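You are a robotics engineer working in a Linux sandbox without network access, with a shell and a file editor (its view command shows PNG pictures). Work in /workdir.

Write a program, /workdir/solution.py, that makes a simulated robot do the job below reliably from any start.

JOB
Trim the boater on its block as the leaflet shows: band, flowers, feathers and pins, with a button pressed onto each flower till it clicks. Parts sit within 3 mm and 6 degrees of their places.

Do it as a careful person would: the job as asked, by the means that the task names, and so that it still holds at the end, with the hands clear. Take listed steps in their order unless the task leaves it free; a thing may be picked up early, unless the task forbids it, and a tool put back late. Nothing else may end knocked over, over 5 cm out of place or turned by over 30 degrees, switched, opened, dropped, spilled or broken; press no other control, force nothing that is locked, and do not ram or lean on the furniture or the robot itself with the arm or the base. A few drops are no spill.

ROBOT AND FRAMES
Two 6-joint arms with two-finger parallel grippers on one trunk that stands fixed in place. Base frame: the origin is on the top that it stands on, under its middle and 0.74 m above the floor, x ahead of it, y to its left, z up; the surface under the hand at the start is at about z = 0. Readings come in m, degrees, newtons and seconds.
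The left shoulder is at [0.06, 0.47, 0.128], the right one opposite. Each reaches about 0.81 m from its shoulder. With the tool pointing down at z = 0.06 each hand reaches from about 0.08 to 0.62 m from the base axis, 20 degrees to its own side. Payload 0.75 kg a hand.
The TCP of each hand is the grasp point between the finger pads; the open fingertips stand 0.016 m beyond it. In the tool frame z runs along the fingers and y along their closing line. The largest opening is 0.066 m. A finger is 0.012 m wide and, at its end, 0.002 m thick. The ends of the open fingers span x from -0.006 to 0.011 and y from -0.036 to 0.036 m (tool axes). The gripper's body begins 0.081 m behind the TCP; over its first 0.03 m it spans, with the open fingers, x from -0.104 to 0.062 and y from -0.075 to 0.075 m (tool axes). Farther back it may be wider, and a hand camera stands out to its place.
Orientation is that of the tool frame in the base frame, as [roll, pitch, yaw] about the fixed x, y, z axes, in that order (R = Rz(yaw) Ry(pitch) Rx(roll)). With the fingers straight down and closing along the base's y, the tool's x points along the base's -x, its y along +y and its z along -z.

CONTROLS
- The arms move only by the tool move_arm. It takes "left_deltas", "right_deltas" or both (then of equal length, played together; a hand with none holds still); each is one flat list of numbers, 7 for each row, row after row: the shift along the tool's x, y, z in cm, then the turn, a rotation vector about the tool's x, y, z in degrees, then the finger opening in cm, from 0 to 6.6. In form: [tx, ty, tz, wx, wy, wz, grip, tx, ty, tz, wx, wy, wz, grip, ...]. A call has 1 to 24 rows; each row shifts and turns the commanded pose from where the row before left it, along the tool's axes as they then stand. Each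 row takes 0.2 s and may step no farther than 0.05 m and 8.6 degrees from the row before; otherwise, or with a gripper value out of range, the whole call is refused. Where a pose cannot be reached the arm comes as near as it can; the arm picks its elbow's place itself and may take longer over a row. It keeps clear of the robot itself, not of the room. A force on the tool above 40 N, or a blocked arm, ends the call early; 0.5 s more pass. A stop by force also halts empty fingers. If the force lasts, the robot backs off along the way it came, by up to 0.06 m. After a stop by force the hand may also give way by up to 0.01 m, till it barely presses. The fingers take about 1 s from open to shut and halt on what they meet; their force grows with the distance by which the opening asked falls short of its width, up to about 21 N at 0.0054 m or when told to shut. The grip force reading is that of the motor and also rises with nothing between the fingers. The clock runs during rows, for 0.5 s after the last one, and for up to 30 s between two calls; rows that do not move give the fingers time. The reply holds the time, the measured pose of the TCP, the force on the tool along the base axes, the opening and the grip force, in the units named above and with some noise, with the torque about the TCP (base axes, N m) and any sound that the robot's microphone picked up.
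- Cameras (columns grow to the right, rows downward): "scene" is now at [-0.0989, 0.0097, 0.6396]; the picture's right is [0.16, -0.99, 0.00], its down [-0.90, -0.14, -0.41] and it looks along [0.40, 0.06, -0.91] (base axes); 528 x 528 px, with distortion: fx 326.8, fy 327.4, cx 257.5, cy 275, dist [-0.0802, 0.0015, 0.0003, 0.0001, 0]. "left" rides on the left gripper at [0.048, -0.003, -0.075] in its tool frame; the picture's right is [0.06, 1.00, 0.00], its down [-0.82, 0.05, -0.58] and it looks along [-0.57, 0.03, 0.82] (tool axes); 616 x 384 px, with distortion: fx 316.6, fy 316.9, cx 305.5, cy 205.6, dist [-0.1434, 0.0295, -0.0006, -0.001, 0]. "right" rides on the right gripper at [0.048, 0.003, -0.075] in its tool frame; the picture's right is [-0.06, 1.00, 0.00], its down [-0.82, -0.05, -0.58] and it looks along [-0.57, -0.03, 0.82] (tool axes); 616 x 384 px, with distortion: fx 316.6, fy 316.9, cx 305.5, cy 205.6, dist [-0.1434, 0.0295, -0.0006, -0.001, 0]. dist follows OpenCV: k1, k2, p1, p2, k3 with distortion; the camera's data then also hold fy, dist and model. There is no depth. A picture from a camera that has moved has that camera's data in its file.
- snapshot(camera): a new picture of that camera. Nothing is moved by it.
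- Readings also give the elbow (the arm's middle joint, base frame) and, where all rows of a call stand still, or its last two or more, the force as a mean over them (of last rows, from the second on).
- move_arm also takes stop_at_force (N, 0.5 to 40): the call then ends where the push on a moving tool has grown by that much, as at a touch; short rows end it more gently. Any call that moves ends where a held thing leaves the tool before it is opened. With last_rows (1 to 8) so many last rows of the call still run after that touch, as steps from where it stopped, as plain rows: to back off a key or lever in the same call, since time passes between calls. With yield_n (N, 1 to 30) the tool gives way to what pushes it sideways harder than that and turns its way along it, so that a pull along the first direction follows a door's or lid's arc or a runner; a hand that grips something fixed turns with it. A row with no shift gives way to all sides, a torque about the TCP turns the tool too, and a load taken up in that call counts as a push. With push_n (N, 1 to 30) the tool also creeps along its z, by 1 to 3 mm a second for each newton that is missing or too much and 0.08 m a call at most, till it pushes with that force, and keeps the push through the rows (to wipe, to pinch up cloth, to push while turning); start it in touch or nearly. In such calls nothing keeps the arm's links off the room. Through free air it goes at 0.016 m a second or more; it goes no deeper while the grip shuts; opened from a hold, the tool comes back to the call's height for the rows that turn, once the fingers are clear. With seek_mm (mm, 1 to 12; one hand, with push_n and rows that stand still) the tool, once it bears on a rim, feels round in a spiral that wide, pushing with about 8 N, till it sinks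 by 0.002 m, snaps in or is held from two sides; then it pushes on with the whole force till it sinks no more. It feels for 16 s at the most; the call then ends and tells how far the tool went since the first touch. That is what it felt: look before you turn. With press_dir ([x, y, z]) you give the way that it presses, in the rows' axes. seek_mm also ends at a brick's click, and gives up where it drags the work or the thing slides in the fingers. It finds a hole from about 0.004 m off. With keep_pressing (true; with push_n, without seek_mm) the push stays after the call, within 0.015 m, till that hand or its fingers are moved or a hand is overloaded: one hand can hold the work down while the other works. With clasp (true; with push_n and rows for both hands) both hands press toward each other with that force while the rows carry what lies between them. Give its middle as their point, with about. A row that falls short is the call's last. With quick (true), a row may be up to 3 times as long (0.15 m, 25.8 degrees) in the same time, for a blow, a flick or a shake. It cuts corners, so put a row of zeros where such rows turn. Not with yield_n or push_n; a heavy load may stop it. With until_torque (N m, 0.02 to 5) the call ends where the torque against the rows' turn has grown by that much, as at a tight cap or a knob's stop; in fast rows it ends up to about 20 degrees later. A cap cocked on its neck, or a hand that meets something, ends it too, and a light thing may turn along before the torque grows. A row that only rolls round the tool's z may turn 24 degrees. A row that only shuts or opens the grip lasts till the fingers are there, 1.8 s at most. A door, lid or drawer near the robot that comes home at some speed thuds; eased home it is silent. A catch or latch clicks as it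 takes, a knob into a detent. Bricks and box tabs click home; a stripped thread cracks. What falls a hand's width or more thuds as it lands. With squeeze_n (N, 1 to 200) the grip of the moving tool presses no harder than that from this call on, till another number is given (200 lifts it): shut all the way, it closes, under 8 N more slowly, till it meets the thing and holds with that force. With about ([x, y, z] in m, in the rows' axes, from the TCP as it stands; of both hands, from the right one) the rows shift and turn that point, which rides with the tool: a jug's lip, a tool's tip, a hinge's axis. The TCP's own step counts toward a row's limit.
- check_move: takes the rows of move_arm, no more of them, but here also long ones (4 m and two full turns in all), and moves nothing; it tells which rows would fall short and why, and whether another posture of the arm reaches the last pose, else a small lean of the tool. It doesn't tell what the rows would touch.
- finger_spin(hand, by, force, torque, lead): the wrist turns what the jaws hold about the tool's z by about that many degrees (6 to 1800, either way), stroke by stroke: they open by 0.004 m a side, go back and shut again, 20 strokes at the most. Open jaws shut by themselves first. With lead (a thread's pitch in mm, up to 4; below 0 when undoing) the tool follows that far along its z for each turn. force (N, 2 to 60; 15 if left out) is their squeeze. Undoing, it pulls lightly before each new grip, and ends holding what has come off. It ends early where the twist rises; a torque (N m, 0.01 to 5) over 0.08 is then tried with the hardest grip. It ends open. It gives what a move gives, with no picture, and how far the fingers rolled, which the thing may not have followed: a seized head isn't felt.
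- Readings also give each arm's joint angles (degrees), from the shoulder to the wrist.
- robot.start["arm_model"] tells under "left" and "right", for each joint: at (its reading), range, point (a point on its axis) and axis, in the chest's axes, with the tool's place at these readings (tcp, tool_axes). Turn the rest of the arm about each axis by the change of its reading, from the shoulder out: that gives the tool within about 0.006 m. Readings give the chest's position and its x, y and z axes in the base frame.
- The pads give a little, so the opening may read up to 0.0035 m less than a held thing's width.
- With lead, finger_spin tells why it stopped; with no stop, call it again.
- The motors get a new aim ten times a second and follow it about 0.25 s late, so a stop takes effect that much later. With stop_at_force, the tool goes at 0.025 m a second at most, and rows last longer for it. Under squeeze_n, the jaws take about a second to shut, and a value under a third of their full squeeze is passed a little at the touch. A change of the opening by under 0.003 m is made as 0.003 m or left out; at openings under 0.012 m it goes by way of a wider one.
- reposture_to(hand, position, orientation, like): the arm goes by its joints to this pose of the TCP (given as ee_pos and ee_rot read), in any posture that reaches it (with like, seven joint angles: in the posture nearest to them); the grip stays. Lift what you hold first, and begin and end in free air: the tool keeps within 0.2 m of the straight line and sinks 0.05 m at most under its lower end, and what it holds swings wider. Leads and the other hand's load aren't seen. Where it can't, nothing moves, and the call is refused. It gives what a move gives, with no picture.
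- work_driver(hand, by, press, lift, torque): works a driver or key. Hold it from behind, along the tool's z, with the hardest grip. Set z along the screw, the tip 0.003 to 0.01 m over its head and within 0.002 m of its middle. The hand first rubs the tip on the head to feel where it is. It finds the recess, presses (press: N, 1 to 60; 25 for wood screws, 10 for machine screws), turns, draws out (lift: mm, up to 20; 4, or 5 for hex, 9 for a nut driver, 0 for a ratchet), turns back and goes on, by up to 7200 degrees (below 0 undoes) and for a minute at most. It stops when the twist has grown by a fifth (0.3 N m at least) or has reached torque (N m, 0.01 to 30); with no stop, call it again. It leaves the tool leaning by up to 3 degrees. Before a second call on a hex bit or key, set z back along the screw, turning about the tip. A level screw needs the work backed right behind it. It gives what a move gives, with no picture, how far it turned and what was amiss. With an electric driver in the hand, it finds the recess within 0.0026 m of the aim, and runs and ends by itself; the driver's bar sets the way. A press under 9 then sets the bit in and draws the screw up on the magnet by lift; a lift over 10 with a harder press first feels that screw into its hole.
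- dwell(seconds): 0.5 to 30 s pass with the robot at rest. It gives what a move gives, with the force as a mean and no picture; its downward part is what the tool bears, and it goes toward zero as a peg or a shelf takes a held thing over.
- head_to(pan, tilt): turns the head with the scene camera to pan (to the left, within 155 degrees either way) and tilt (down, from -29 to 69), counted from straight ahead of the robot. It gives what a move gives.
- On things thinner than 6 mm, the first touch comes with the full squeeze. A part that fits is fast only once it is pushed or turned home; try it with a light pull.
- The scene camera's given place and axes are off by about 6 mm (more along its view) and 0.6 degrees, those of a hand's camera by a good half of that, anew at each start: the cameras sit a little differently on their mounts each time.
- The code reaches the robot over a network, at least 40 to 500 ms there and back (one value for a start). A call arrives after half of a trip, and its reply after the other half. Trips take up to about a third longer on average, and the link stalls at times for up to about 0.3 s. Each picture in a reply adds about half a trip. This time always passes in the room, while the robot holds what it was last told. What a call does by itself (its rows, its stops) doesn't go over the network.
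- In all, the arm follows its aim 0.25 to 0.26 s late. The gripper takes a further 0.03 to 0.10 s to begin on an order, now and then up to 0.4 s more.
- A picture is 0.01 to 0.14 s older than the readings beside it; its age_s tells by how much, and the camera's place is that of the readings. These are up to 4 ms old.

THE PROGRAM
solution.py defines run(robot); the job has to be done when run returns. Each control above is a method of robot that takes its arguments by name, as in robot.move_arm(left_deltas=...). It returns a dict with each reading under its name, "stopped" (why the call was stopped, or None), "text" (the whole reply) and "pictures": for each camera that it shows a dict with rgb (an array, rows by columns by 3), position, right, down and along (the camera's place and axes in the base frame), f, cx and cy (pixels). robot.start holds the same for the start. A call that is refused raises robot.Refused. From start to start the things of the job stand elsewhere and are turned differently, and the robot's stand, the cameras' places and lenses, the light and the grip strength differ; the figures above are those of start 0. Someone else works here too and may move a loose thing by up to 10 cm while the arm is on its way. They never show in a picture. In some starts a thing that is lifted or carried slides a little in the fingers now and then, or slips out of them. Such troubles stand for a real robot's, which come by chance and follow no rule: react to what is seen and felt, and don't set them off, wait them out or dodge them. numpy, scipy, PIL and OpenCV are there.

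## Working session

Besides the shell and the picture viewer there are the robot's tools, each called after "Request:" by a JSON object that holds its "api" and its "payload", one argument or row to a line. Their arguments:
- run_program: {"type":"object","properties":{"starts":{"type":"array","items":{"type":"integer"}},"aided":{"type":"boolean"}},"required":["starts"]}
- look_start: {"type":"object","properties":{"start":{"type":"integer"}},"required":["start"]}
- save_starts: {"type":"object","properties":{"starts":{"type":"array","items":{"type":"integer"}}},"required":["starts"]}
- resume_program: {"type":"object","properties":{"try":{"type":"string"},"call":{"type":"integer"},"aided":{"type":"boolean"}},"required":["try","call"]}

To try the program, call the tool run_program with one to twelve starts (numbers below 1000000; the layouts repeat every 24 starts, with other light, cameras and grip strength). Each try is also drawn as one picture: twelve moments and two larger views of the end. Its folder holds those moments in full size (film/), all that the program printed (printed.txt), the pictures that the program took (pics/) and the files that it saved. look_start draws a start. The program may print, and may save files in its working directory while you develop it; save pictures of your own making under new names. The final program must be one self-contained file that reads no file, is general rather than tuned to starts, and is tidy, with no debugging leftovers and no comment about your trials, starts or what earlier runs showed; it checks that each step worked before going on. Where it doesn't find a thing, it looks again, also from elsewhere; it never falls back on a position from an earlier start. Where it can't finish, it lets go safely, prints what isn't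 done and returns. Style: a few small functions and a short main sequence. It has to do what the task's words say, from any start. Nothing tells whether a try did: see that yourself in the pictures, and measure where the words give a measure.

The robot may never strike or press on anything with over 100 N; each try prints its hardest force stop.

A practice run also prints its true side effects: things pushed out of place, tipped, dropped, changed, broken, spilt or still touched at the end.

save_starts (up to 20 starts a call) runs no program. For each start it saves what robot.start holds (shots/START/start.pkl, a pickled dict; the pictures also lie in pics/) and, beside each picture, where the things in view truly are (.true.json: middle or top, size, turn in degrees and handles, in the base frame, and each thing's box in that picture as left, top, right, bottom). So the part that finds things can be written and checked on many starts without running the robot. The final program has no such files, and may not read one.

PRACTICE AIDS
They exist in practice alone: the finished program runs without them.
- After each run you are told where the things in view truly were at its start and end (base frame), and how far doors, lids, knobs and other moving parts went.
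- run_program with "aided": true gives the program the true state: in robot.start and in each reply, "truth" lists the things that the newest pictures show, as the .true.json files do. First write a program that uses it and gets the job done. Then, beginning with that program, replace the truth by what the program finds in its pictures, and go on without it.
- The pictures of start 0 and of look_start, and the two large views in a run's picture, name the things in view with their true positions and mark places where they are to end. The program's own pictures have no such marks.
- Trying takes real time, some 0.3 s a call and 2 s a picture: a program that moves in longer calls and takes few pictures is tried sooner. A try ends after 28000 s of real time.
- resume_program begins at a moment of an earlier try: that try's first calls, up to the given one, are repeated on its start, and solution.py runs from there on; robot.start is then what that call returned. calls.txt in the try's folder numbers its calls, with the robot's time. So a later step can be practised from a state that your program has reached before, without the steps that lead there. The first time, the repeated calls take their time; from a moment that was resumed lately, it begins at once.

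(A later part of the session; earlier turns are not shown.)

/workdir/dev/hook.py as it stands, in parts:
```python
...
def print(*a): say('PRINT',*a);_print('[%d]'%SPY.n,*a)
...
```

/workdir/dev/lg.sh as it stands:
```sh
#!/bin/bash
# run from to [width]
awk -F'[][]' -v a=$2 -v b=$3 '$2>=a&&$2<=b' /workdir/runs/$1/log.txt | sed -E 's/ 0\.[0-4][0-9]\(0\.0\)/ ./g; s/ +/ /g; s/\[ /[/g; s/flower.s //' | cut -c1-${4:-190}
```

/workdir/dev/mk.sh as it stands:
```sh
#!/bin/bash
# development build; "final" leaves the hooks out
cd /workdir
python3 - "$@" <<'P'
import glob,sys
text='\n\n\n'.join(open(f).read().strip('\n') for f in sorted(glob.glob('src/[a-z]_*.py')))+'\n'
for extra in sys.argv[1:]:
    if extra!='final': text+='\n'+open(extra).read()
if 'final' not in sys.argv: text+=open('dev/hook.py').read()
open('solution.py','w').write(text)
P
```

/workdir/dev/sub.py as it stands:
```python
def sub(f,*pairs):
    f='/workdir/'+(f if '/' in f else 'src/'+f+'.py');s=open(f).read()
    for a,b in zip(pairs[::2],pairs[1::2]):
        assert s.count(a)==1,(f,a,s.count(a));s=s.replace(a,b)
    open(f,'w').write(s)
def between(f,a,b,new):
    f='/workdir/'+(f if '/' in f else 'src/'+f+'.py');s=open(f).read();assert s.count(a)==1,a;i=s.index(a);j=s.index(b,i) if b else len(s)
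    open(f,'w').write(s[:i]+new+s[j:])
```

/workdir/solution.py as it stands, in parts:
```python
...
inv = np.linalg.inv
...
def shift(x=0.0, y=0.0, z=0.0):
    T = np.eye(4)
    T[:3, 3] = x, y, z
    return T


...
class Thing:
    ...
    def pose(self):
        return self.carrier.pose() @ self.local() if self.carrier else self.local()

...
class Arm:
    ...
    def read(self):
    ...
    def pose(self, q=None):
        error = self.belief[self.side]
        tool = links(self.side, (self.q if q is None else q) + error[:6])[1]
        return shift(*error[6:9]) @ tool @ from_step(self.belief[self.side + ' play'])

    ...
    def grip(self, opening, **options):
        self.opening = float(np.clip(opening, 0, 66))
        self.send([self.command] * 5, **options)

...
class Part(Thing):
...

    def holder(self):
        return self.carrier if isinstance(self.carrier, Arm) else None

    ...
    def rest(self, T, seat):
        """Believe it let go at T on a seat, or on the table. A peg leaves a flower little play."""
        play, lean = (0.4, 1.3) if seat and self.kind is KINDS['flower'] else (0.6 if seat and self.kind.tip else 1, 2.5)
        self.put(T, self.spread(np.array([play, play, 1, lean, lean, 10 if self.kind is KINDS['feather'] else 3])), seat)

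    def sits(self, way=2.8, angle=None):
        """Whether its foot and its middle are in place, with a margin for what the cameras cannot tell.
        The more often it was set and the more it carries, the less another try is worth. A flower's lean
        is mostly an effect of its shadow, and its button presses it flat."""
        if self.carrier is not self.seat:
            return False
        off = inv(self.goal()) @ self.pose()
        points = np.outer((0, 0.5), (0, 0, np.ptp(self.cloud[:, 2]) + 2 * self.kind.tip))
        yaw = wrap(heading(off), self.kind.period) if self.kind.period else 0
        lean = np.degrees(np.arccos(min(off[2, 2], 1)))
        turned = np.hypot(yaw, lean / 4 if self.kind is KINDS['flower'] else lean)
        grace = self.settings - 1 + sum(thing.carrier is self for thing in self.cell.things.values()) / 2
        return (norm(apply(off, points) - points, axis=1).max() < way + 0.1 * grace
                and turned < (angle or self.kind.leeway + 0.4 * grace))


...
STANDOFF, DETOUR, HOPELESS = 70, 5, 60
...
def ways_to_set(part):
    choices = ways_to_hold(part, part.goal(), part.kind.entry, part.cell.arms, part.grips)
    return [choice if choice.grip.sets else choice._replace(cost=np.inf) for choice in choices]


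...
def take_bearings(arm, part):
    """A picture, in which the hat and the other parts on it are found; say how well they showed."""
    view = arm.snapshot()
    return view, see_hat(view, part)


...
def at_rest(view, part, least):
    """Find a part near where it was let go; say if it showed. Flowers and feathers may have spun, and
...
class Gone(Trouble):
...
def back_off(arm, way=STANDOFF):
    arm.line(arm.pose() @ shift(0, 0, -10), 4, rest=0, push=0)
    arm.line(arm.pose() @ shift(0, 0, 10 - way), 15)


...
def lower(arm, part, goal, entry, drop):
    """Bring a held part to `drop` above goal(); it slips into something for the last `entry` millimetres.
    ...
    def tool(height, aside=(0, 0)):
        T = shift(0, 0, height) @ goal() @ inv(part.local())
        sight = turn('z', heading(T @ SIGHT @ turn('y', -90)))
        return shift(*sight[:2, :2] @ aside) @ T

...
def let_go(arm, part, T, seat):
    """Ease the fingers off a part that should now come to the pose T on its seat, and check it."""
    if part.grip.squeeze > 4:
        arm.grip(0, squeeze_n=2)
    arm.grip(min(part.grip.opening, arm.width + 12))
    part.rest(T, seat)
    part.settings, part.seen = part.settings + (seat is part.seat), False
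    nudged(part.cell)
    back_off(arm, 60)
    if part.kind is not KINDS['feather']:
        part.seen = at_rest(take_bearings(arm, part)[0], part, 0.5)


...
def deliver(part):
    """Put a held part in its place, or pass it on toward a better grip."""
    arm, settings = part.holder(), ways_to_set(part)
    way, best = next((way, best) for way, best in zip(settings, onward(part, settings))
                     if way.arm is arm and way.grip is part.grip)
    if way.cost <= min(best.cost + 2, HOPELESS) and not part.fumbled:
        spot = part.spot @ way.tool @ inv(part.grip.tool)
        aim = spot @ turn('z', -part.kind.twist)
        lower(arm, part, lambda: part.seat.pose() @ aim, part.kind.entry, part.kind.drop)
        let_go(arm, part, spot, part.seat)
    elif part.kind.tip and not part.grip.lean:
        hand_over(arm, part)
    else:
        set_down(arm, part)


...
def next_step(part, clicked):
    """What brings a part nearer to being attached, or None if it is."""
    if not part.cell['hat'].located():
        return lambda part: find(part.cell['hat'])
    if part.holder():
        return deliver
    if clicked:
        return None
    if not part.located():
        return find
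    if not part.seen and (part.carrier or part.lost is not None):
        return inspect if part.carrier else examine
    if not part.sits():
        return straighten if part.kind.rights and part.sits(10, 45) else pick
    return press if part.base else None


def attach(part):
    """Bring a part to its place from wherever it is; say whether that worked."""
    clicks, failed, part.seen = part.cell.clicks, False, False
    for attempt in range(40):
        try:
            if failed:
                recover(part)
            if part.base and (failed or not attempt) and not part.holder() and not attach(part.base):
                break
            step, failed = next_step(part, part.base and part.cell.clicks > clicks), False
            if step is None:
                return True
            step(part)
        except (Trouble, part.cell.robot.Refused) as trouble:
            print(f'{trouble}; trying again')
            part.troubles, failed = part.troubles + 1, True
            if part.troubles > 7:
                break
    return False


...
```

View /workdir/pics/a.png

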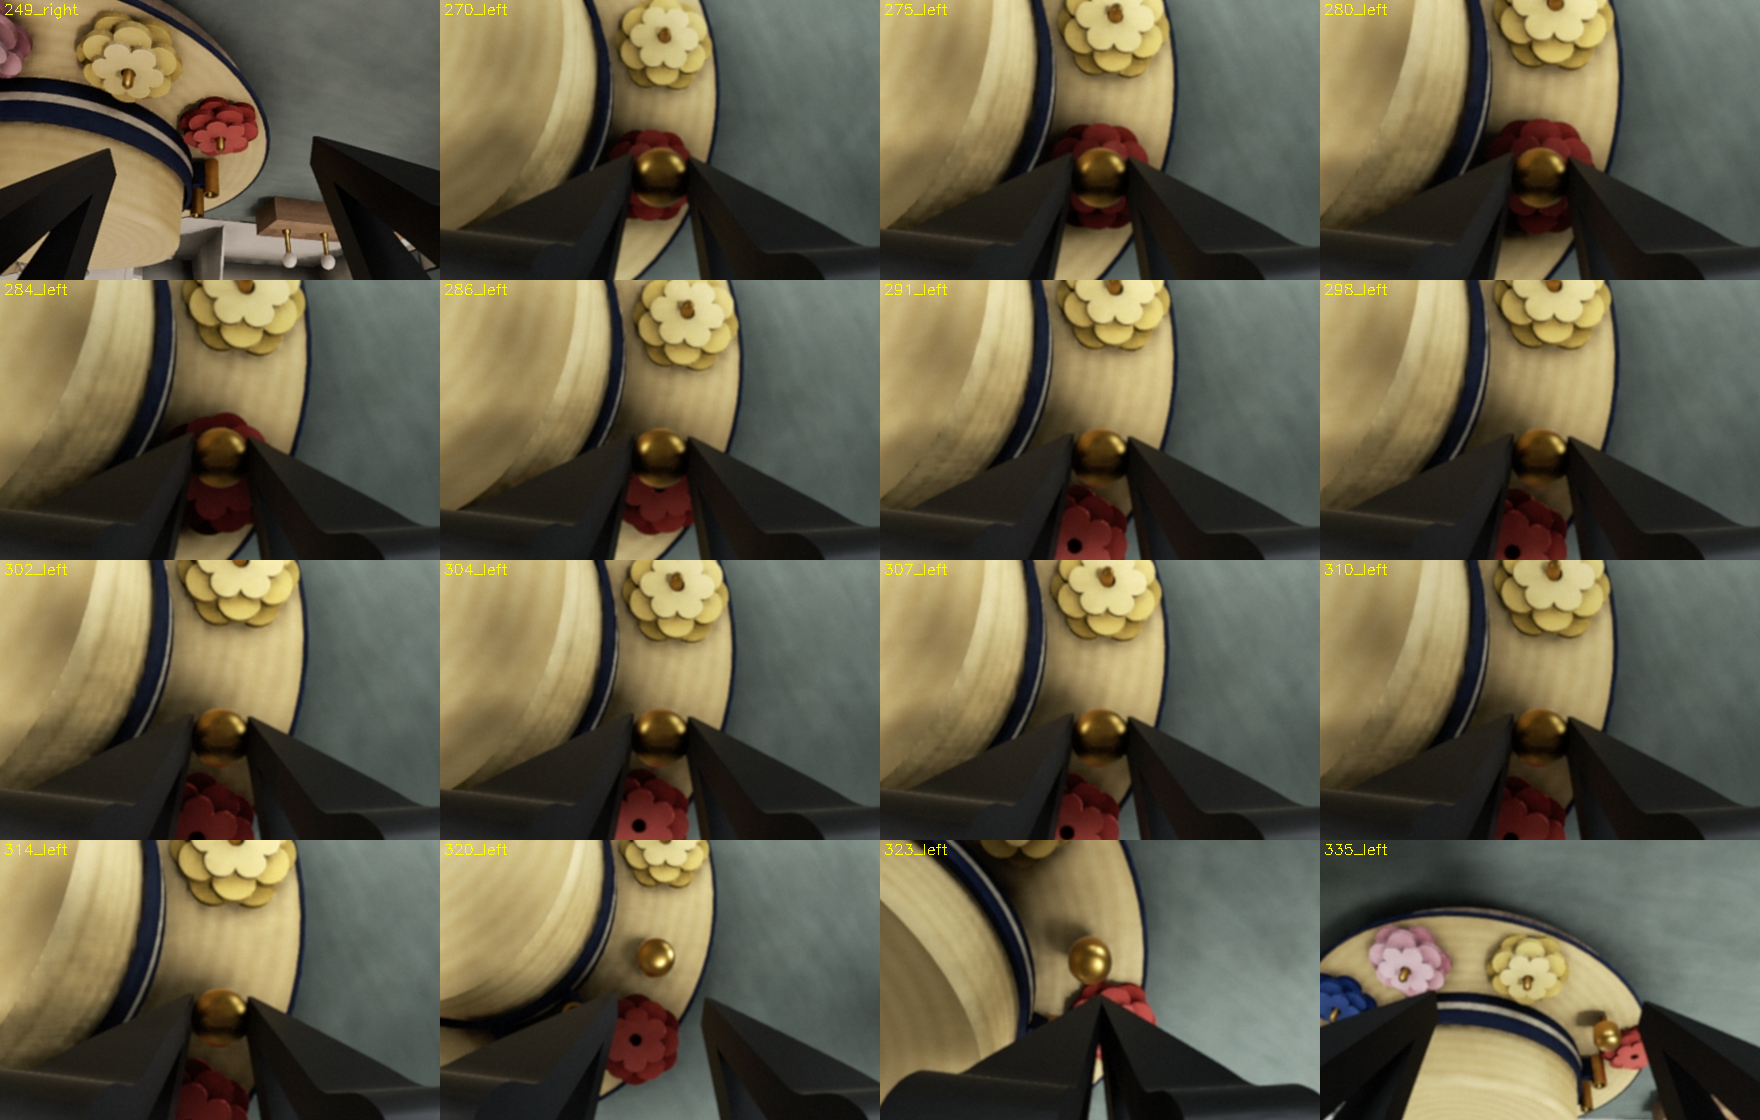

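```bash
cd /workdir && cp -r src dev/src_070 && cp solution.py dev/solution_070.py && python3 - <<'E'
exec(open('dev/sub.py').read())
sub('f_parts','''    def holder(self):
''','''    def awaited(self):
        """Whether its place is ready for it: a button needs its flower on the peg."""
        return not self.base or self.base.carrier is self.seat

    def holder(self):
''','''        if self.carrier is not self.seat:
            return False
''','''        if self.carrier is not self.seat or not self.awaited():
            return False
''')
sub('h_work','''    """Ease the fingers off a part that should now come to the pose T on its seat, and check it."""
''','''    """Ease the fingers off a part that should now come to the pose T on its seat; check it, and its base."""
''','''        part.seen = at_rest(take_bearings(arm, part)[0], part, 0.5)
''','''        view = take_bearings(arm, part)[0]
        part.seen = at_rest(view, part, 0.5)
        if seat and part.base:
            part.base.seen = at_rest(view, part.base, part.base.kind.proof)
''','''HOPELESS) and not part.fumbled:
''','''HOPELESS) and part.awaited() and not part.fumbled:
''','''    if not part.sits():
        return straighten if part.kind.rights and part.sits(10, 45) else pick
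    return press if part.base else None
''','''    if not part.sits():
        return straighten if part.kind.rights and part.sits(10, 45) else pick
    if part.base:
        return press if part.base.seen else lambda part: inspect(part.base)
''','''            if part.base and (failed or not attempt) and not part.holder() and not attach(part.base):
                break
''','''            if part.base and (failed or not attempt):
                part.base.seen = False
            if part.base and not (part.carrier or part.base.seen or attach(part.base)):
                break
''')
E
diff -r src dev/src_070; cat > dev/x4.py <<'E'

_deliver0,_inspect0=deliver,inspect
FAKE={}
def deliver(part):
    cell=part.cell
    pick_=('red flower','blue flower','red flower','yellow flower')[int(abs(cell.robot.start['left_ee_pos'][0])*1e4)%4]
    if part.name==pick_ and not FAKE:
        arm=part.holder();way=next(w for w in ways_to_set(part) if w.arm is arm and w.grip is part.grip)
        if way.cost<HOPELESS:
            spot=part.spot@way.tool@inv(part.grip.tool)
            aside={'red':(24,28),'blue':(20,-26),'yellow':(-62,20)}[part.colour]
            z=-24 if part.colour=='yellow' else 0
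            lower(arm,part,lambda:part.seat.pose()@shift(*aside,z)@spot,0,14 if z==0 else 20)
            arm.grip(54);back_off(arm,60);part.rest(spot,part.seat);part.settings+=1;part.seen=True;FAKE[part.name]=True
            print('FAKED',part.name);return
    _deliver0(part)
    if part.base and part.carrier is part.seat:
        print(part.name,'set; base seen',part.base.seen)
        if part.base.name in FAKE: FAKE[part.base.name]=False
def inspect(part):
    if FAKE.get(part.name): part.seen=True;return
    _inspect0(part)
_trim0=trim
def trim(todo,last):
    del todo[9:];_trim0(todo,[])
E
dev/mk.sh dev/x4.py; python3 -c "import solution; print('ok')"; grep -n "inspect\|deliver\|_run" dev/hook.py | cut -c1-200
```

```text
diff -r src/f_parts.py dev/src_070/f_parts.py
114,117d113
<     def awaited(self):
<         """Whether its place is ready for it: a button needs its flower on the peg."""
<         return not self.base or self.base.carrier is self.seat
< 
142c138
<         if self.carrier is not self.seat or not self.awaited():
---
>         if self.carrier is not self.seat:
diff -r src/h_work.py dev/src_070/h_work.py
345c345
<     """Ease the fingers off a part that should now come to the pose T on its seat; check it, and its base."""
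---
>     """Ease the fingers off a part that should now come to the pose T on its seat, and check it."""
354,357c354
<         view = take_bearings(arm, part)[0]
<         part.seen = at_rest(view, part, 0.5)
<         if seat and part.base:
<             part.base.seen = at_rest(view, part.base, part.base.kind.proof)
---
>         part.seen = at_rest(take_bearings(arm, part)[0], part, 0.5)
412c409
<     if way.cost <= min(best.cost + 2, HOPELESS) and part.awaited() and not part.fumbled:
---
>     if way.cost <= min(best.cost + 2, HOPELESS) and not part.fumbled:
489,490c486
<     if part.base:
<         return press if part.base.seen else lambda part: inspect(part.base)
---
>     return press if part.base else None
500,502c496
<             if part.base and (failed or not attempt):
<                 part.base.seen = False
<             if part.base and not (part.carrier or part.base.seen or attach(part.base)):
---
>             if part.base and (failed or not attempt) and not part.holder() and not attach(part.base):
ok
62:wrap_(None,'inspect',lambda o,p:say(' inspected',p.name,p.sits()))
87:_run=run
91:        _run(spy)
```

Request:
{"api": "run_program", "payload": {
  "starts": [610,550,553,604,607,609],
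  "aided": true
}}

```text
start 610: the program ran to its end; ended at 1110 s after 554 calls; force stops 1, the hardest at 44 N; side effects: none; picture: runs/071_start610/film.png
truly, at the start (base frame, m): navy hat band middle [0.308, 0.282, 0.013], turned 93.0 degrees; green feather middle [0.432, 0.385, 0.07], turned -90.0 degrees; pearl hat pin middle [0.43, 0.285, 0.038], turned -90.0 degrees; purple feather middle [0.432, 0.335, 0.07], turned -90.0 degrees; pearl hat pin middle [0.43, 0.235, 0.038], turned -90.0 degrees; red felt flower middle [0.167, -0.116, 0.006], turned 0.0 degrees; yellow felt flower middle [0.199, -0.275, 0.006], turned -161.0 degrees; pink felt flower middle [0.431, -0.189, 0.006], turned 13.0 degrees; blue felt flower middle [0.404, -0.279, 0.006], turned -47.0 degrees; gilt press button middle [0.248, -0.213, 0.007], turned 77.0 degrees; gilt press button middle [0.41, -0.126, 0.007], turned -71.0 degrees; gilt press button middle [0.296, -0.25, 0.007], turned 126.0 degrees; gilt press button middle [0.066, -0.047, 0.007], turned -31.0 degrees; plain boater middle [0.342, 0.02, 0.055], turned -90.0 degrees; feather holder middle [0.43, 0.31, 0.014], turned -90.0 degrees; leaflet middle [0.597, -0.131, 0.133], turned -89.0 degrees
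truly, at the end (base frame, m): navy hat band middle [0.343, 0.015, 0.038], turned -87.0 degrees; green feather middle [0.432, 0.385, 0.07], turned -90.0 degrees; pearl hat pin middle [0.43, 0.285, 0.038], turned -90.0 degrees; purple feather middle [0.432, 0.335, 0.07], turned -90.0 degrees; pearl hat pin middle [0.43, 0.235, 0.038], turned -90.0 degrees; red felt flower middle [0.277, 0.106, 0.031], turned 19.0 degrees; yellow felt flower middle [0.244, 0.05, 0.031], turned -88.0 degrees; pink felt flower middle [0.247, -0.019, 0.031], turned -29.0 degrees; blue felt flower middle [0.286, -0.072, 0.031], turned -28.0 degrees; gilt press button middle [0.248, -0.019, 0.044], turned 21.0 degrees; gilt press button middle [0.285, -0.072, 0.044], turned 10.0 degrees; gilt press button middle [0.245, 0.05, 0.044], turned 173.0 degrees; gilt press button middle [0.277, 0.106, 0.044], turned 18.0 degrees; long brim piece middle [0.34, -0.47, 0.012], turned 0.0 degrees; short brim piece middle [0.34, -0.55, 0.012], turned 90.0 degrees; short brim piece middle [0.34, -0.39, 0.012], turned 90.0 degrees
[153] FAKED yellow flower
[268] red flower's button set; base seen True
[277] the left arm was stopped: stopped in row 5 (left hand): the force on the tool passed its limit at 44 N (the readings are from after the stop); the commanded pose is now the measured one; trying again
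[314] yellow flower's button set; base seen False
[328] the yellow flower is not where it was; trying again
[444] yellow flower's button set; base seen True
[493] pink flower's button set; base seen True
[542] blue flower's button set; base seen True
[553] Not done or not confirmed: yellow flower
[554] hat yaw 3 | bba 1,-1,0 y0 t0 | rfl 0,1,0 y-14 t0 BAD | yfl -1,1,0 y-1 t0 | pfl -1,0,0 y-2 t0 | bfl -0,-1,0 y-1 t0 | rbu 0,1,0 y0 t0 | ybu 0,1,0 y0 t0 | pbu -0,0,0 y0 t0 | bbu -1,-1,0 y0 t0
[554] calls 554 pictures 128 time 1109.3 cpu 217 MB 951

start 550: the program ran to its end; ended at 2173 s after 963 calls; force stops 0; side effects: none; picture: runs/071_start550/film.png
truly, at the start (base frame, m): navy hat band middle [0.136, 0.235, 0.013], turned 175.0 degrees; green feather middle [0.382, 0.335, 0.07], turned -90.0 degrees; pearl hat pin middle [0.38, 0.235, 0.038], turned -90.0 degrees; purple feather middle [0.382, 0.285, 0.07], turned -90.0 degrees; pearl hat pin middle [0.38, 0.185, 0.038], turned -90.0 degrees; red felt flower middle [0.105, -0.079, 0.006], turned -92.0 degrees; yellow felt flower middle [0.374, -0.165, 0.006], turned 110.0 degrees; pink felt flower middle [0.038, -0.245, 0.006], turned -173.0 degrees; blue felt flower middle [0.312, -0.299, 0.006], turned 22.0 degrees; gilt press button middle [0.216, -0.164, 0.007], turned -122.0 degrees; gilt press button middle [0.3, -0.195, 0.007], turned -172.0 degrees; gilt press button middle [0.05, -0.144, 0.007], turned -75.0 degrees; gilt press button middle [0.112, -0.2, 0.007], turned 121.0 degrees; plain boater middle [0.292, -0.03, 0.055], turned -90.0 degrees; feather holder middle [0.38, 0.26, 0.014], turned -90.0 degrees; leaflet middle [0.526, 0.26, 0.133], turned 90.0 degrees
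truly, at the end (base frame, m): navy hat band middle [0.293, -0.035, 0.044], turned -91.0 degrees; green feather middle [0.382, 0.335, 0.07], turned -90.0 degrees; pearl hat pin middle [0.38, 0.235, 0.038], turned -90.0 degrees; purple feather middle [0.382, 0.285, 0.07], turned -90.0 degrees; pearl hat pin middle [0.38, 0.185, 0.038], turned -90.0 degrees; red felt flower middle [0.223, 0.051, 0.04], turned 175.0 degrees; yellow felt flower middle [0.196, 0.005, 0.039], turned 150.0 degrees; pink felt flower middle [0.196, -0.064, 0.036], turned -150.0 degrees; blue felt flower middle [0.231, -0.119, 0.034], turned -30.0 degrees; gilt press button middle [0.232, 0.058, 0.054], turned 164.0 degrees; gilt press button middle [0.231, -0.119, 0.047], turned -65.0 degrees; gilt press button middle [0.196, 0.004, 0.052], turned -172.0 degrees; gilt press button middle [0.196, -0.064, 0.049], turned 130.0 degrees; long brim piece middle [0.29, -0.52, 0.012], turned 0.0 degrees; short brim piece middle [0.29, -0.44, 0.012], turned 90.0 degrees; short brim piece middle [0.29, -0.6, 0.012], turned 90.0 degrees
[110] the left arm was stopped: stopped in row 4 (left hand): the held thing left the tool; the commanded pose is now the measured one; trying again
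[128] the red flower is not where it was; trying again
[216] FAKED red flower
[259] the right arm was stopped: stopped in row 3 (right hand): the held thing left the tool; the commanded pose is now the measured one; trying again
[292] the yellow flower is not where it was; trying again
[388] the blue flower is not where it was; trying again
[527] the red flower's button does not go home; trying again
[581] red flower's button set; base seen False
[594] the red flower is not where it was; trying again
[713] red flower's button set; base seen True
[831] yellow flower's button set; base seen True
[891] pink flower's button set; base seen True
[950] blue flower's button set; base seen True
[962] Not done or not confirmed: red flower
[963] hat yaw 0 | bba 1,0,6 y-1 t3 BAD | rfl -8,-6,10 y25 t35 BAD | yfl -0,2,8 y0 t3 BAD | pfl -0,1,6 y0 t3 BAD | bfl -0,0,4 y0 t3 BAD | rbu 1,1,10 y0 t3 BAD | ybu -0,1,8 y0 t3 BAD | pbu -0,1,5 y0 t3 BAD | bbu -0,0,3 y0 t3 BAD
[963] calls 963 pictures 238 time 2172.1 cpu 536 MB 945

start 553: the program ran to its end; ended at 2470 s after 1253 calls; force stops 0; side effects: none; picture: runs/071_start553/film.png
truly, at the start (base frame, m): navy hat band middle [0.148, 0.227, 0.013], turned 2.0 degrees; green feather middle [0.37, 0.34, 0.07], turned -89.0 degrees; pearl hat pin middle [0.369, 0.24, 0.038], turned -89.0 degrees; purple feather middle [0.37, 0.29, 0.07], turned -89.0 degrees; pearl hat pin middle [0.37, 0.19, 0.038], turned -89.0 degrees; red felt flower middle [0.105, -0.049, 0.006], turned -14.0 degrees; yellow felt flower middle [0.055, -0.249, 0.006], turned 1.0 degrees; pink felt flower middle [0.393, -0.163, 0.006], turned -178.0 degrees; blue felt flower middle [0.3, -0.285, 0.006], turned -97.0 degrees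; gilt press button middle [0.301, -0.21, 0.007], turned 34.0 degrees; gilt press button middle [0.239, -0.276, 0.007], turned -28.0 degrees; gilt press button middle [0.206, -0.223, 0.007], turned 82.0 degrees; gilt press button middle [0.046, -0.162, 0.007], turned 157.0 degrees; plain boater middle [0.292, -0.03, 0.055], turned -90.0 degrees; leaflet middle [0.532, -0.215, 0.133], turned -90.0 degrees; feather holder middle [0.369, 0.265, 0.014], turned -89.0 degrees
truly, at the end (base frame, m): navy hat band middle [0.293, -0.035, 0.038], turned -88.0 degrees; green feather middle [0.37, 0.34, 0.07], turned -89.0 degrees; pearl hat pin middle [0.369, 0.24, 0.038], turned -89.0 degrees; purple feather middle [0.37, 0.29, 0.07], turned -89.0 degrees; pearl hat pin middle [0.37, 0.19, 0.038], turned -89.0 degrees; red felt flower middle [0.228, 0.055, 0.031], turned -27.0 degrees; yellow felt flower middle [0.194, 0.001, 0.031], turned 92.0 degrees; pink felt flower middle [0.197, -0.069, 0.031], turned -87.0 degrees; blue felt flower middle [0.234, -0.122, 0.031], turned -27.0 degrees; gilt press button middle [0.228, 0.056, 0.044], turned 115.0 degrees; gilt press button middle [0.239, -0.276, 0.007], turned -28.0 degrees; gilt press button middle [0.124, -0.005, 0.007], turned 151.0 degrees; gilt press button middle [0.046, -0.162, 0.007], turned 157.0 degrees; long brim piece middle [0.29, -0.52, 0.012], turned 0.0 degrees; short brim piece middle [0.29, -0.44, 0.012], turned 90.0 degrees; short brim piece middle [0.29, -0.6, 0.012], turned 90.0 degrees
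[127] the right arm finds no free way; trying again
[129] the right arm finds no free way; trying again
[147] FAKED yellow flower
[285] red flower's button set; base seen True
[346] yellow flower's button set; base seen False
[358] the yellow flower is not where it was; trying again
[539] the yellow flower's button does not go home; trying again
[666] the yellow flower's button does not go home; trying again
[789] the yellow flower's button does not go home; trying again
[915] the yellow flower's button does not go home; trying again
[1021] the yellow flower's button does not go home; trying again
[1136] the yellow flower's button does not go home; trying again
[1232] the hat was not where it was believed; trying again
[1252] Not done or not confirmed: yellow flower's button, pink flower's button, blue flower's button
[1253] hat yaw 2 | bba 1,-1,0 y0 t0 | rfl -0,-1,0 y1 t0 | yfl -1,0,0 y0 t0 | pfl -1,-1,0 y1 t0 | bfl -1,-2,0 y1 t0 | rbu -0,-0,0 y0 t0 | ybu -71,-6,-37 y0 t180 BAD
[1253] calls 1253 pictures 343 time 2469.6 cpu 541 MB 980

start 604: the program ran to its end; ended at 1298 s after 634 calls; force stops 0; side effects: none; picture: runs/071_start604/film.png
truly, at the start (base frame, m): navy hat band middle [0.267, 0.457, 0.013], turned -96.0 degrees; green feather middle [0.432, 0.48, 0.07], turned -97.0 degrees; pearl hat pin middle [0.419, 0.38, 0.038], turned -97.0 degrees; purple feather middle [0.426, 0.43, 0.07], turned -97.0 degrees; pearl hat pin middle [0.413, 0.331, 0.038], turned -97.0 degrees; red felt flower middle [0.244, -0.065, 0.006], turned -100.0 degrees; yellow felt flower middle [0.45, -0.211, 0.006], turned 55.0 degrees; pink felt flower middle [0.152, 0.139, 0.006], turned -103.0 degrees; blue felt flower middle [0.345,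 -0.08, 0.006], turned 159.0 degrees; gilt press button middle [0.417, -0.134, 0.007], turned 50.0 degrees; gilt press button middle [0.466, -0.035, 0.007], turned 17.0 degrees; gilt press button middle [0.342, -0.167, 0.007], turned 67.0 degrees; gilt press button middle [0.283, -0.165, 0.007], turned -9.0 degrees; plain boater middle [0.342, 0.12, 0.055], turned -90.0 degrees; feather holder middle [0.422, 0.405, 0.014], turned -97.0 degrees; leaflet middle [0.576, 0.41, 0.133], turned 90.0 degrees
truly, at the end (base frame, m): navy hat band middle [0.343, 0.116, 0.038], turned -85.0 degrees; green feather middle [0.432, 0.48, 0.07], turned -97.0 degrees; pearl hat pin middle [0.419, 0.38, 0.038], turned -97.0 degrees; purple feather middle [0.426, 0.43, 0.07], turned -97.0 degrees; pearl hat pin middle [0.413, 0.331, 0.038], turned -97.0 degrees; red felt flower middle [0.277, 0.206, 0.031], turned 151.0 degrees; yellow felt flower middle [0.245, 0.149, 0.031], turned -147.0 degrees; pink felt flower middle [0.248, 0.081, 0.031], turned -26.0 degrees; blue felt flower middle [0.307, -0.008, 0.031], turned -28.0 degrees; gilt press button middle [0.248, 0.081, 0.044], turned 18.0 degrees; gilt press button middle [0.466, -0.035, 0.007], turned 17.0 degrees; gilt press button middle [0.278, 0.206, 0.044], turned 120.0 degrees; gilt press button middle [0.245, 0.15, 0.044], turned 65.0 degrees; long brim piece middle [0.34, -0.53, 0.012], turned 0.0 degrees; short brim piece middle [0.34, -0.45, 0.012], turned 90.0 degrees; long brim piece middle [0.34, -0.37, 0.012], turned 0.0 degrees
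[261] FAKED blue flower
[331] red flower's button set; base seen True
[425] yellow flower's button set; base seen True
[489] pink flower's button set; base seen True
[519] the fingers missed the blue flower; trying again
[535] the fingers missed the blue flower; trying again
[551] the fingers missed the blue flower; trying again
[567] the fingers missed the blue flower; trying again
[583] the fingers missed the blue flower; trying again
[599] the fingers missed the blue flower; trying again
[615] the fingers missed the blue flower; trying again
[631] the fingers missed the blue flower; trying again
[633] Not done or not confirmed: blue flower's button
[634] hat yaw 2 | bba 1,0,0 y3 t0 | rfl -1,-0,0 y-1 t0 | yfl -0,-2,0 y1 t0 | pfl 0,-1,0 y2 t0 | bfl 22,-38,0 y0 t0 BAD | rbu -0,-0,0 y0 t0 | ybu -0,-1,0 y0 t0 | pbu 0,-1,0 y0 t0
[634] calls 634 pictures 133 time 1297.4 cpu 166 MB 1015

start 607: the program ran to its end; ended at 965 s after 436 calls; force stops 0; side effects: none; picture: runs/071_start607/film.png
truly, at the start (base frame, m): navy hat band middle [0.212, 0.291, 0.013], turned 95.0 degrees; green feather middle [0.39, 0.434, 0.07], turned -86.0 degrees; pearl hat pin middle [0.396, 0.334, 0.038], turned -86.0 degrees; purple feather middle [0.394, 0.384, 0.07], turned -86.0 degrees; pearl hat pin middle [0.399, 0.284, 0.038], turned -86.0 degrees; red felt flower middle [0.09, -0.207, 0.006], turned -154.0 degrees; yellow felt flower middle [0.395, -0.247, 0.006], turned 3.0 degrees; pink felt flower middle [0.172, -0.228, 0.006], turned -72.0 degrees; blue felt flower middle [0.13, 0.015, 0.006], turned -39.0 degrees; gilt press button middle [0.458, -0.218, 0.007], turned -130.0 degrees; gilt press button middle [0.12, -0.098, 0.007], turned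 81.0 degrees; gilt press button middle [0.457, -0.354, 0.007], turned -103.0 degrees; gilt press button middle [0.159, -0.064, 0.007], turned -108.0 degrees; plain boater middle [0.342, 0.02, 0.055], turned -90.0 degrees; leaflet middle [0.601, -0.141, 0.133], turned -89.0 degrees; feather holder middle [0.394, 0.359, 0.014], turned -86.0 degrees
truly, at the end (base frame, m): navy hat band middle [0.341, 0.016, 0.038], turned -91.0 degrees; green feather middle [0.39, 0.434, 0.07], turned -86.0 degrees; pearl hat pin middle [0.396, 0.334, 0.038], turned -86.0 degrees; purple feather middle [0.394, 0.384, 0.07], turned -86.0 degrees; pearl hat pin middle [0.399, 0.284, 0.038], turned -86.0 degrees; red felt flower middle [0.283, 0.105, 0.042], turned 108.0 degrees; yellow felt flower middle [0.247, 0.058, 0.031], turned 86.0 degrees; pink felt flower middle [0.245, -0.011, 0.031], turned -34.0 degrees; blue felt flower middle [0.288, -0.101, 0.031], turned 104.0 degrees; gilt press button middle [0.458, -0.218, 0.007], turned -130.0 degrees; gilt press button middle [0.12, -0.098, 0.007], turned 81.0 degrees; gilt press button middle [0.457, -0.354, 0.007], turned -103.0 degrees; gilt press button middle [0.159, -0.064, 0.007], turned -108.0 degrees; long brim piece middle [0.34, -0.47, 0.012], turned 0.0 degrees; short brim piece middle [0.34, -0.55, 0.012], turned 90.0 degrees; short brim piece middle [0.34, -0.39, 0.012], turned 90.0 degrees
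[240] FAKED blue flower
[288] the fingers missed the red flower; trying again
[310] the fingers missed the red flower; trying again
[335] the fingers missed the red flower; trying again
[370] the red flower is not where it was; trying again
[394] the left arm was stopped: stopped in row 1 (left hand): the held thing left the tool; the commanded pose is now the measured one; trying again
[403] the red flower is not where it was; trying again
[430] the left arm was stopped: stopped in row 3 (left hand): the held thing left the tool; the commanded pose is now the measured one; trying again
[432] the left arm was stopped: stopped in row 4 (left hand): the held thing left the tool; the commanded pose is now the measured one; trying again
[435] Not done or not confirmed: red flower, red flower's button, yellow flower's button, pink flower's button, blue flower's button
[436] hat yaw -2 | bba -1,0,0 y1 t0 | rfl -2,-5,12 y20 t1 BAD | yfl -1,0,0 y-2 t0 | pfl -0,-0,0 y-2 t0 | bfl 10,-35,0 y16 t0 BAD
[436] calls 436 pictures 105 time 964.3 cpu 251 MB 621

start 609: the program ran to its end; ended at 1168 s after 654 calls; force stops 0; side effects: none; picture: runs/071_start609/film.png
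truly, at the start (base frame, m): navy hat band middle [0.197, 0.276, 0.013], turned 138.0 degrees; green feather middle [0.375, 0.366, 0.07], turned -69.0 degrees; pearl hat pin middle [0.41, 0.272, 0.038], turned -69.0 degrees; purple feather middle [0.393, 0.319, 0.07], turned -69.0 degrees; pearl hat pin middle [0.428, 0.226, 0.038], turned -69.0 degrees; red felt flower middle [0.214, -0.352, 0.006], turned 145.0 degrees; yellow felt flower middle [0.386, -0.289, 0.006], turned -163.0 degrees; pink felt flower middle [0.299, -0.239, 0.006], turned 135.0 degrees; blue felt flower middle [0.248, -0.15, 0.006], turned -70.0 degrees; gilt press button middle [0.421, -0.349, 0.007], turned 7.0 degrees; gilt press button middle [0.1, -0.175, 0.007], turned -59.0 degrees; gilt press button middle [0.129, -0.335, 0.007], turned 10.0 degrees; gilt press button middle [0.285, -0.354, 0.007], turned 25.0 degrees; plain boater middle [0.342, -0.03, 0.055], turned -90.0 degrees; leaflet middle [0.584, -0.182, 0.133], turned -90.0 degrees; short brim piece middle [0.34, -0.44, 0.012], turned 90.0 degrees
truly, at the end (base frame, m): navy hat band middle [0.343, -0.035, 0.038], turned -85.0 degrees; green feather middle [0.375, 0.366, 0.07], turned -69.0 degrees; pearl hat pin middle [0.41, 0.272, 0.038], turned -69.0 degrees; purple feather middle [0.393, 0.319, 0.07], turned -69.0 degrees; pearl hat pin middle [0.428, 0.226, 0.038], turned -69.0 degrees; red felt flower middle [0.28, 0.056, 0.031], turned 91.0 degrees; yellow felt flower middle [0.245, 0.001, 0.031], turned -147.0 degrees; pink felt flower middle [0.248, -0.067, 0.031], turned -149.0 degrees; blue felt flower middle [0.283, -0.12, 0.031], turned 151.0 degrees; gilt press button middle [0.279, 0.057, 0.044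], turned -157.0 degrees; gilt press button middle [0.283, -0.121, 0.044], turned -49.0 degrees; gilt press button middle [0.247, -0.067, 0.044], turned -34.0 degrees; gilt press button middle [0.245, 0.001, 0.044], turned -4.0 degrees; long brim piece middle [0.34, -0.52, 0.012], turned 0.0 degrees; short brim piece middle [0.34, -0.44, 0.012], turned 90.0 degrees; short brim piece middle [0.34, -0.6, 0.012], turned 90.0 degrees
[236] FAKED blue flower
[302] red flower's button set; base seen True
[358] yellow flower's button set; base seen True
[375] the pink flower's button is not where it was; trying again
[417] pink flower's button set; base seen True
[439] the fingers missed the blue flower; trying again
[493] blue flower's button set; base seen False
[501] the blue flower is not where it was; trying again
[643] blue flower's button set; base seen True
[653] Not done or not confirmed: blue flower
[654] hat yaw 1 | bba 1,0,0 y4 t0 | rfl 0,-0,0 y0 t0 | yfl -1,-1,0 y2 t0 | pfl 1,-0,0 y0 t0 | bfl 0,0,0 y0 t0 | rbu -1,1,0 y0 t0 | ybu -1,-1,0 y0 t0 | pbu 0,-0,0 y0 t0 | bbu 0,-1,0 y0 t0
[654] calls 654 pictures 158 time 1168.0 cpu 243 MB 956
```

```bash
cd /workdir && echo 607; bash dev/lg.sh 071_start607 236 312 210 | grep -v "descend\|colour" | head -32; echo 553; bash dev/lg.sh 071_start553 340 460 200 | grep -v "descend\|colour" | head -44
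```

```text
607
[236] hold r 1.00(0.3) 0.92(0.6) . . . . . . blue flower [294.3 -97.1 26.7] yaw -150.7 tilt 1.6 TRUE [299. -96. 45.] 108.0 43 | in hand [-0.1 0.1 0.2 0. -0.6 0.6] w41.2
[237] hold r 1.00(0.2) 0.89(0.1) . . . . . . blue flower [294.4 -97.1 26.8] yaw -150.7 tilt 1.6 TRUE [299. -96. 45.] 108.0 43 | in hand [-0.1 0.1 0.2 0. -0.6 0.6] w41.2
[240] PRINT FAKED blue flower
[245] rest 1.00(0.5) 0.83(1.8) 0.84(0.3) . 0.81(1.2) . red flower [277.9 107.9 24.9] yaw 52.6 tilt 0.4 TRUE [281. 105. 35.] 105.0 8 off [0. 0. 0. -0. 0. 24.]
[247] rest 1.00(0.3) 0.87(0.7) . . 0.82(0.4) 0.75(1.8) red flower [278.8 106.5 24.7] yaw 47.8 tilt 4.0 TRUE [281. 105. 35.] 105.0 8 off [0.1 -1.7 -0.1 -1.7 3.6 19.2]
[247] inspected red flower False
[251] glance l 0.96(0.9) 0.88(0.3) 0.83(0.3) . 0.80(0.2) . red flower [278.9 106.6 24.8] yaw 47.8 tilt 4.0 TRUE [281. 105. 35.] 105.0 8
[253] glance l 0.98(0.6) 0.81(0.2) 0.91(0.4) . 0.82(0.1) . red flower [278.9 106.6 24.7] yaw 47.8 tilt 4.0 TRUE [281. 105. 35.] 105.0 8
[258] closed 45.0 [-0.9 0.1 -0.5 0.8 0.2 -0.4]
[259] hold l 0.74(0.7) . . . 0.53(0.0) 0.91(5.8) red flower [279. 104.1 29. ] yaw -16.9 tilt 6.8 TRUE [284. 106. 35.] 104.0 7 | in hand [-0.2 -0.2 3.7 -2. 1.1 -5. ] w45.0
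[261] hold l 0.91(0.4) . . . . . . 0.49(0.6) red flower [279.5 104. 26.6] yaw -29.5 tilt 1.5 TRUE [283. 106. 35.] 104.0 6 | in hand [-0.5 -0.2 2.5 0.2 0.4 -3.6] w46.5
[266] rest 1.00(0.5) 0.79(3.4) 0.83(0.2) . 0.82(0.2) . red flower [280.8 109.9 24.9] yaw 38.9 tilt 0.4 TRUE [283. 106. 36.] 103.0 6 off [-0. -0. 0. -0. -0. 12.]
[266] let go hat [342. 20. 55.] -93.0 0 band [342. 16. 38.] -92.0 0
[266] straightened red flower False
[268] rest 1.00(0.8) 0.85(0.2) 0.83(0.2) . 0.81(0.4) . red flower [280.2 109.6 24.8] yaw 2.9 tilt 0.4 TRUE [283. 106. 36.] 103.0 6 off [0. -0. 0. -0. 0. -24.]
[270] rest 1.00(0.7) 0.82(0.5) . . 0.88(0.2) 0.78(2.0) red flower [281.5 108. 25.3] yaw 45.1 tilt 2.9 TRUE [283. 106. 36.] 103.0 6 off [0.3 -1.8 0.5 -1.5 2.4 18.2]
[270] inspected red flower False
[274] glance l 0.98(0.9) 0.90(0.3) 0.84(0.3) . 0.81(0.2) . red flower [281.6 108.1 25.4] yaw 45.1 tilt 2.8 TRUE [283. 106. 36.] 103.0 6
[276] glance l 1.00(0.4) 0.81(0.2) 0.95(0.3) . 0.76(0.1) . red flower [281.6 108. 25.4] yaw 45.1 tilt 2.9 TRUE [283. 106. 36.] 103.0 6
[288] PRINT the fingers missed the red flower; trying again
[291] rest 1.00(0.6) 0.84(0.2) 0.85(0.2) . 0.80(0.1) . red flower [280.5 109.7 25.1] yaw 2.9 tilt 0.5 TRUE [283. 106. 38.] 103.0 6 off [-0. 0. 0. 0. -0. -24.]
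[293] rest 1.00(0.9) 0.83(0.7) . . 0.85(0.2) 0.75(2.4) red flower [281.8 108.3 26.7] yaw 45.0 tilt 2.8 TRUE [283. 106. 38.] 103.0 6 off [0.4 -1.6 1.6 -1.5 2.4 18.2]
[293] inspected red flower False
[297] glance l 0.98(0.9) 0.88(0.2) 0.84(0.2) . 0.79(0.2) . red flower [281.9 108.4 26.9] yaw 45.1 tilt 2.7 TRUE [283. 106. 38.] 103.0 6
[299] glance l 0.98(0.2) 0.81(0.2) 0.92(0.3) . 0.78(0.0) . red flower [281.9 108.4 26.9] yaw 45.1 tilt 2.7 TRUE [283. 106. 38.] 103.0 6
[310] PRINT the fingers missed the red flower; trying again
553
[341] hold r 0.96(0.4) . 0.88(0.1) 0.91(0.2) . . 1.00(1.0) yellow button [196.6 -5.5 39. ] yaw 151.7 tilt 0.4 TRUE [195. 1. 46.] 99.0 0 | in hand [-0.3 -0. 0. -0.2 0. -0.1] w16.6
[346] rest 0.97(0.4) . 0.85(0.2) 0.88(0.4) . 0.89(0.1) 0.94(0.4) yellow button [195.9 -5.6 36.8] yaw 31.6 tilt 0.5 TRUE [195. 1. 45.] 98.0 0 off [-0.4 0. 0.2 -0. 0. -0. ]
[346] rest 0.97(0.4) . 0.85(0.2) 0.88(0.4) . 0.89(0.1) 0.94(0.4) . yellow flower [196.2 -5.4 24.7] yaw 19.6 tilt 0.5 TRUE [131. 17. 6.] 33.0 0 off [0. 0. 0. 0. 0. -12.]
[346] let go hat [292. -30. 55.] -88.0 0 band [293. -34. 38.] -88.0 0
[346] PRINT yellow button set; base seen False
[353] rest 0.98(0.5) 0.90(0.2) 0.95(0.6) 0.96(0.1) 0.86(0.5) . yellow flower [195.8 -5.8 24.6] yaw 43.9 tilt 0.3 TRUE [131. 17. 6.] 33.0 0 off [-0. -0. 0. -0. 0. 12.]
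[355] rest 1.00(0.6) 0.89(0.2) 0.98(0.2) . 0.86(0.3) . yellow flower [196. -5.9 24.4] yaw 7.8 tilt 0.3 TRUE [131. 17. 6.] 33.0 0 off [0. 0. 0. -0. 0. -24.]
[358] rest 1.00(0.9) 0.93(0.2) 0.94(0.5) 0.93(0.1) 0.87(0.3) . yellow flower [196. -6. 24.4] yaw 7.8 tilt 0.3 TRUE [131. 17. 6.] 33.0 0 off [-0. -0. -0. -0. -0. -24.]
[358] PRINT the yellow flower is not where it was; trying again
[361] rest 0.99(0.2) 0.89(0.4) 0.94(0.1) 0.97(0.1) 0.86(0.1) 0.96(0.9) yellow button [196.5 -6.6 37. ] yaw 31.9 tilt 0.3 TRUE [195. 1. 45.] 98.0 0 off [0.3 -0.6 0.6 -0. 0. -0. ]
[361] inspected yellow button False
[361] GRIP yellow button left 0 0.8
[363] first l 0.97(0.6) 0.93(0.1) 0.94(0.1) 0.89(0.1) 0.86(0.3) 1.00(0.5) yellow button [196.5 -6.6 37.3] yaw 31.9 tilt 0.2 TRUE [195. 1. 45.] 98.0 0
[363] GRIP yellow button left 0 0.4
[365] glance l 1.00(0.3) 0.96(0.2) 0.96(0.1) 0.87(0.1) 1.00(0.1) 0.98(0.0) yellow button [196.5 -6.5 37.3] yaw 31.8 tilt 0.2 TRUE [195. 1. 45.] 98.0 0
[370] closed 16.6 [-0. -0. 0.6 -0.1 -0.2 0.3]
[373] hold l 0.99(0.6) 0.95(0.4) 0.95(0.1) 0.87(0.0) 1.00(0.1) 0.97(1.3) yellow button [195.5 -6. 72.9] yaw 1.2 tilt 0.6 TRUE [194. 1. 81.] 101.0 1 | in hand [-0.7 -0. 0.3 -0.1 -0.2 0.3] w16.6
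[373] relay [125. -10.5 0. ]
[375] hold l 0.97(0.6) . . . 1.00(0.8) 0.97(1.9) yellow button [128. -9.8 37.8] yaw 0.1 tilt 0.5 TRUE [126. -3. 45.] 100.0 1 | in hand [-1. 0.2 0.1 -0.1 -0.2 0.3] w16.6
[380] hold l 1.00(0.1) . . . 1.00(0.2) 0.94(1.3) yellow button [124.9 -10.5 11.9] yaw 0.0 tilt 0.6 TRUE [123. -4. 19.] 100.0 1 | in hand [-0.8 0.1 0.2 -0.1 -0.2 0.3] w16.6
[387] hold l 1.00(0.1) . . . 0.96(0.2) . 0.69(5.0) yellow button [127.5 -13. 7.2] yaw -0.3 tilt 0.8 TRUE [124. -6. 15.] 107.0 11 | in hand [0.9 0.1 0.3 -0.1 -0.2 0.3] w16.4
[390] hold l 1.00(0.1) . . . 0.95(0.1) 1.00(3.2) yellow button [127.6 -13.4 7.7] yaw -0.2 tilt 0.6 TRUE [124. -6. 16.] 107.0 11 | in hand [1.2 -0.1 0.4 -0.1 -0.1 0.3] w16.2
[395] rest 1.00(0.7) . . . 1.00(0.5) . yellow button [125. -10.5 0. ] yaw 0.0 tilt 0.0 TRUE [124. -9. 10.] 117.0 47 off 
[395] let go hat [292. -30. 55.] -88.0 0 band [292. -34. 38.] -88.0 0
[398] survey hath(292,-37) holh(380,260) eas0(627,251) eas1(434,-222) eas2(440,-708) yelf(132,13) yelb(127,-14) pinb(46,-169) blub(239,-283)
[398] patch 1 [126. 12. 25.]
[398] trace yellow flower [132.9 12.4 0. ] yaw 7.8 tilt 0.3 TRUE [131. 20. 6.] 33.0 0
[408] patch 3 [132. 12. 5.]
[408] recognised 0.91 [133.4 13.5 0.8] tilt 0
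[408] EXAMINED yellow flower [133.4 13.5 0. ] yaw 32.6 tilt 0.0 TRUE [131. 20. 6.] 33.0 0
[408] GRIP yellow flower left 1 10.6
[413] first l 0.98(0.7) 0.91(0.2) 0.90(0.3) 0.93(0.2) 0.90(0.1) 0.92(1.1) 0.90(2.7) yellow flower [133.4 13.8 0. ] yaw 92.4 tilt 0.0 TRUE [131. 20. 6.] 33.0 0
[413] GRIP yellow flower left 1 6.2
[415] glance l 1.00(0.6) 0.87(0.1) 0.83(0.1) 0.87(0.3) 0.95(0.1) 0.95(0.3) yellow flower [133.4 13.9 0.1] yaw 92.6 tilt 0.1 TRUE [131. 20. 6.] 33.0 0
[420] closed 39.0 [-1.1 0. -0.8 0.2 0.3 0.4]
[423] hold l 0.98(0.1) 0.76(0.1) . 0.89(0.3) 0.93(0.1) 0.94(0.2) yellow flower [131.9 29.6 65.4] yaw -87.8 tilt 1.0 TRUE [129. 36. 71.] 33.0 0 | in hand [-1. 0. -0.8 0.1 -0.5 -0.2] w39.2
[425] hold l 0.90(0.3) 0.90(0.3) 0.90(0.1) . 0.80(0.2) 0.89(0.1) yellow flower [197.6 -5.3 79.3] yaw -28.5 tilt 0.7 TRUE [196. 1. 86.] 92.0 1 | in hand [-0.9 0.1 -0.8 0.2 -0.5 -0.2] w39.2
[429] hold l 0.97(0.1) 0.89(0.2) 0.90(0.1) . 0.79(0.0) 0.85(0.3) yellow flower [196.7 -6.1 56.4] yaw -28.0 tilt 0.5 TRUE [195. 0. 63.] 92.0 1 | in hand [-0.9 0. -0.8 -0. -0.8 -0.2] w39.2
[434] hold l 1.00(0.3) 0.77(0.1) 0.92(0.1) . 0.94(0.0) 0.86(0.1) yellow flower [196.4 -5.3 47.2] yaw -28.5 tilt 0.5 TRUE [195. 1. 53.] 92.0 1 | in hand [-0.9 0. -0.8 -0.1 -0.7 -0.3] w39.2
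[438] hold l 1.00(0.4) 0.92(0.3) 0.94(0.1) . 0.93(0.3) 0.90(0.2) yellow flower [196.2 -5.9 34.1] yaw -28.3 tilt 0.5 TRUE [195. 1. 40.] 92.0 1 | in hand [-0.8 0. -0.8 -0.1 -0.9 -0.2] w39.2
[442] rest 1.00(0.9) 0.89(0.1) 0.91(0.1) . 0.91(0.4) 0.94(0.8) yellow flower [195.8 -5.2 25.1] yaw 31.2 tilt 0.3 TRUE [194. 1. 31.] 92.0 0 off [-0.2 0.5 0.6 -0.4 -0.2 -0.6]
[442] let go hat [292. -30. 55.] -88.0 0 band [292. -34. 38.] -88.0 0
[442] GRIP yellow button left 0 3.4
[444] first l 1.00(0.9) 0.92(0.3) 0.93(0.1) 0.88(0.4) 0.97(0.2) 0.83(0.3) 1.00(21.2) yellow button [126.9 -36.2 0.2] yaw 0.0 tilt 0.0 TRUE [124. -30. 7.] -110.0 180
```

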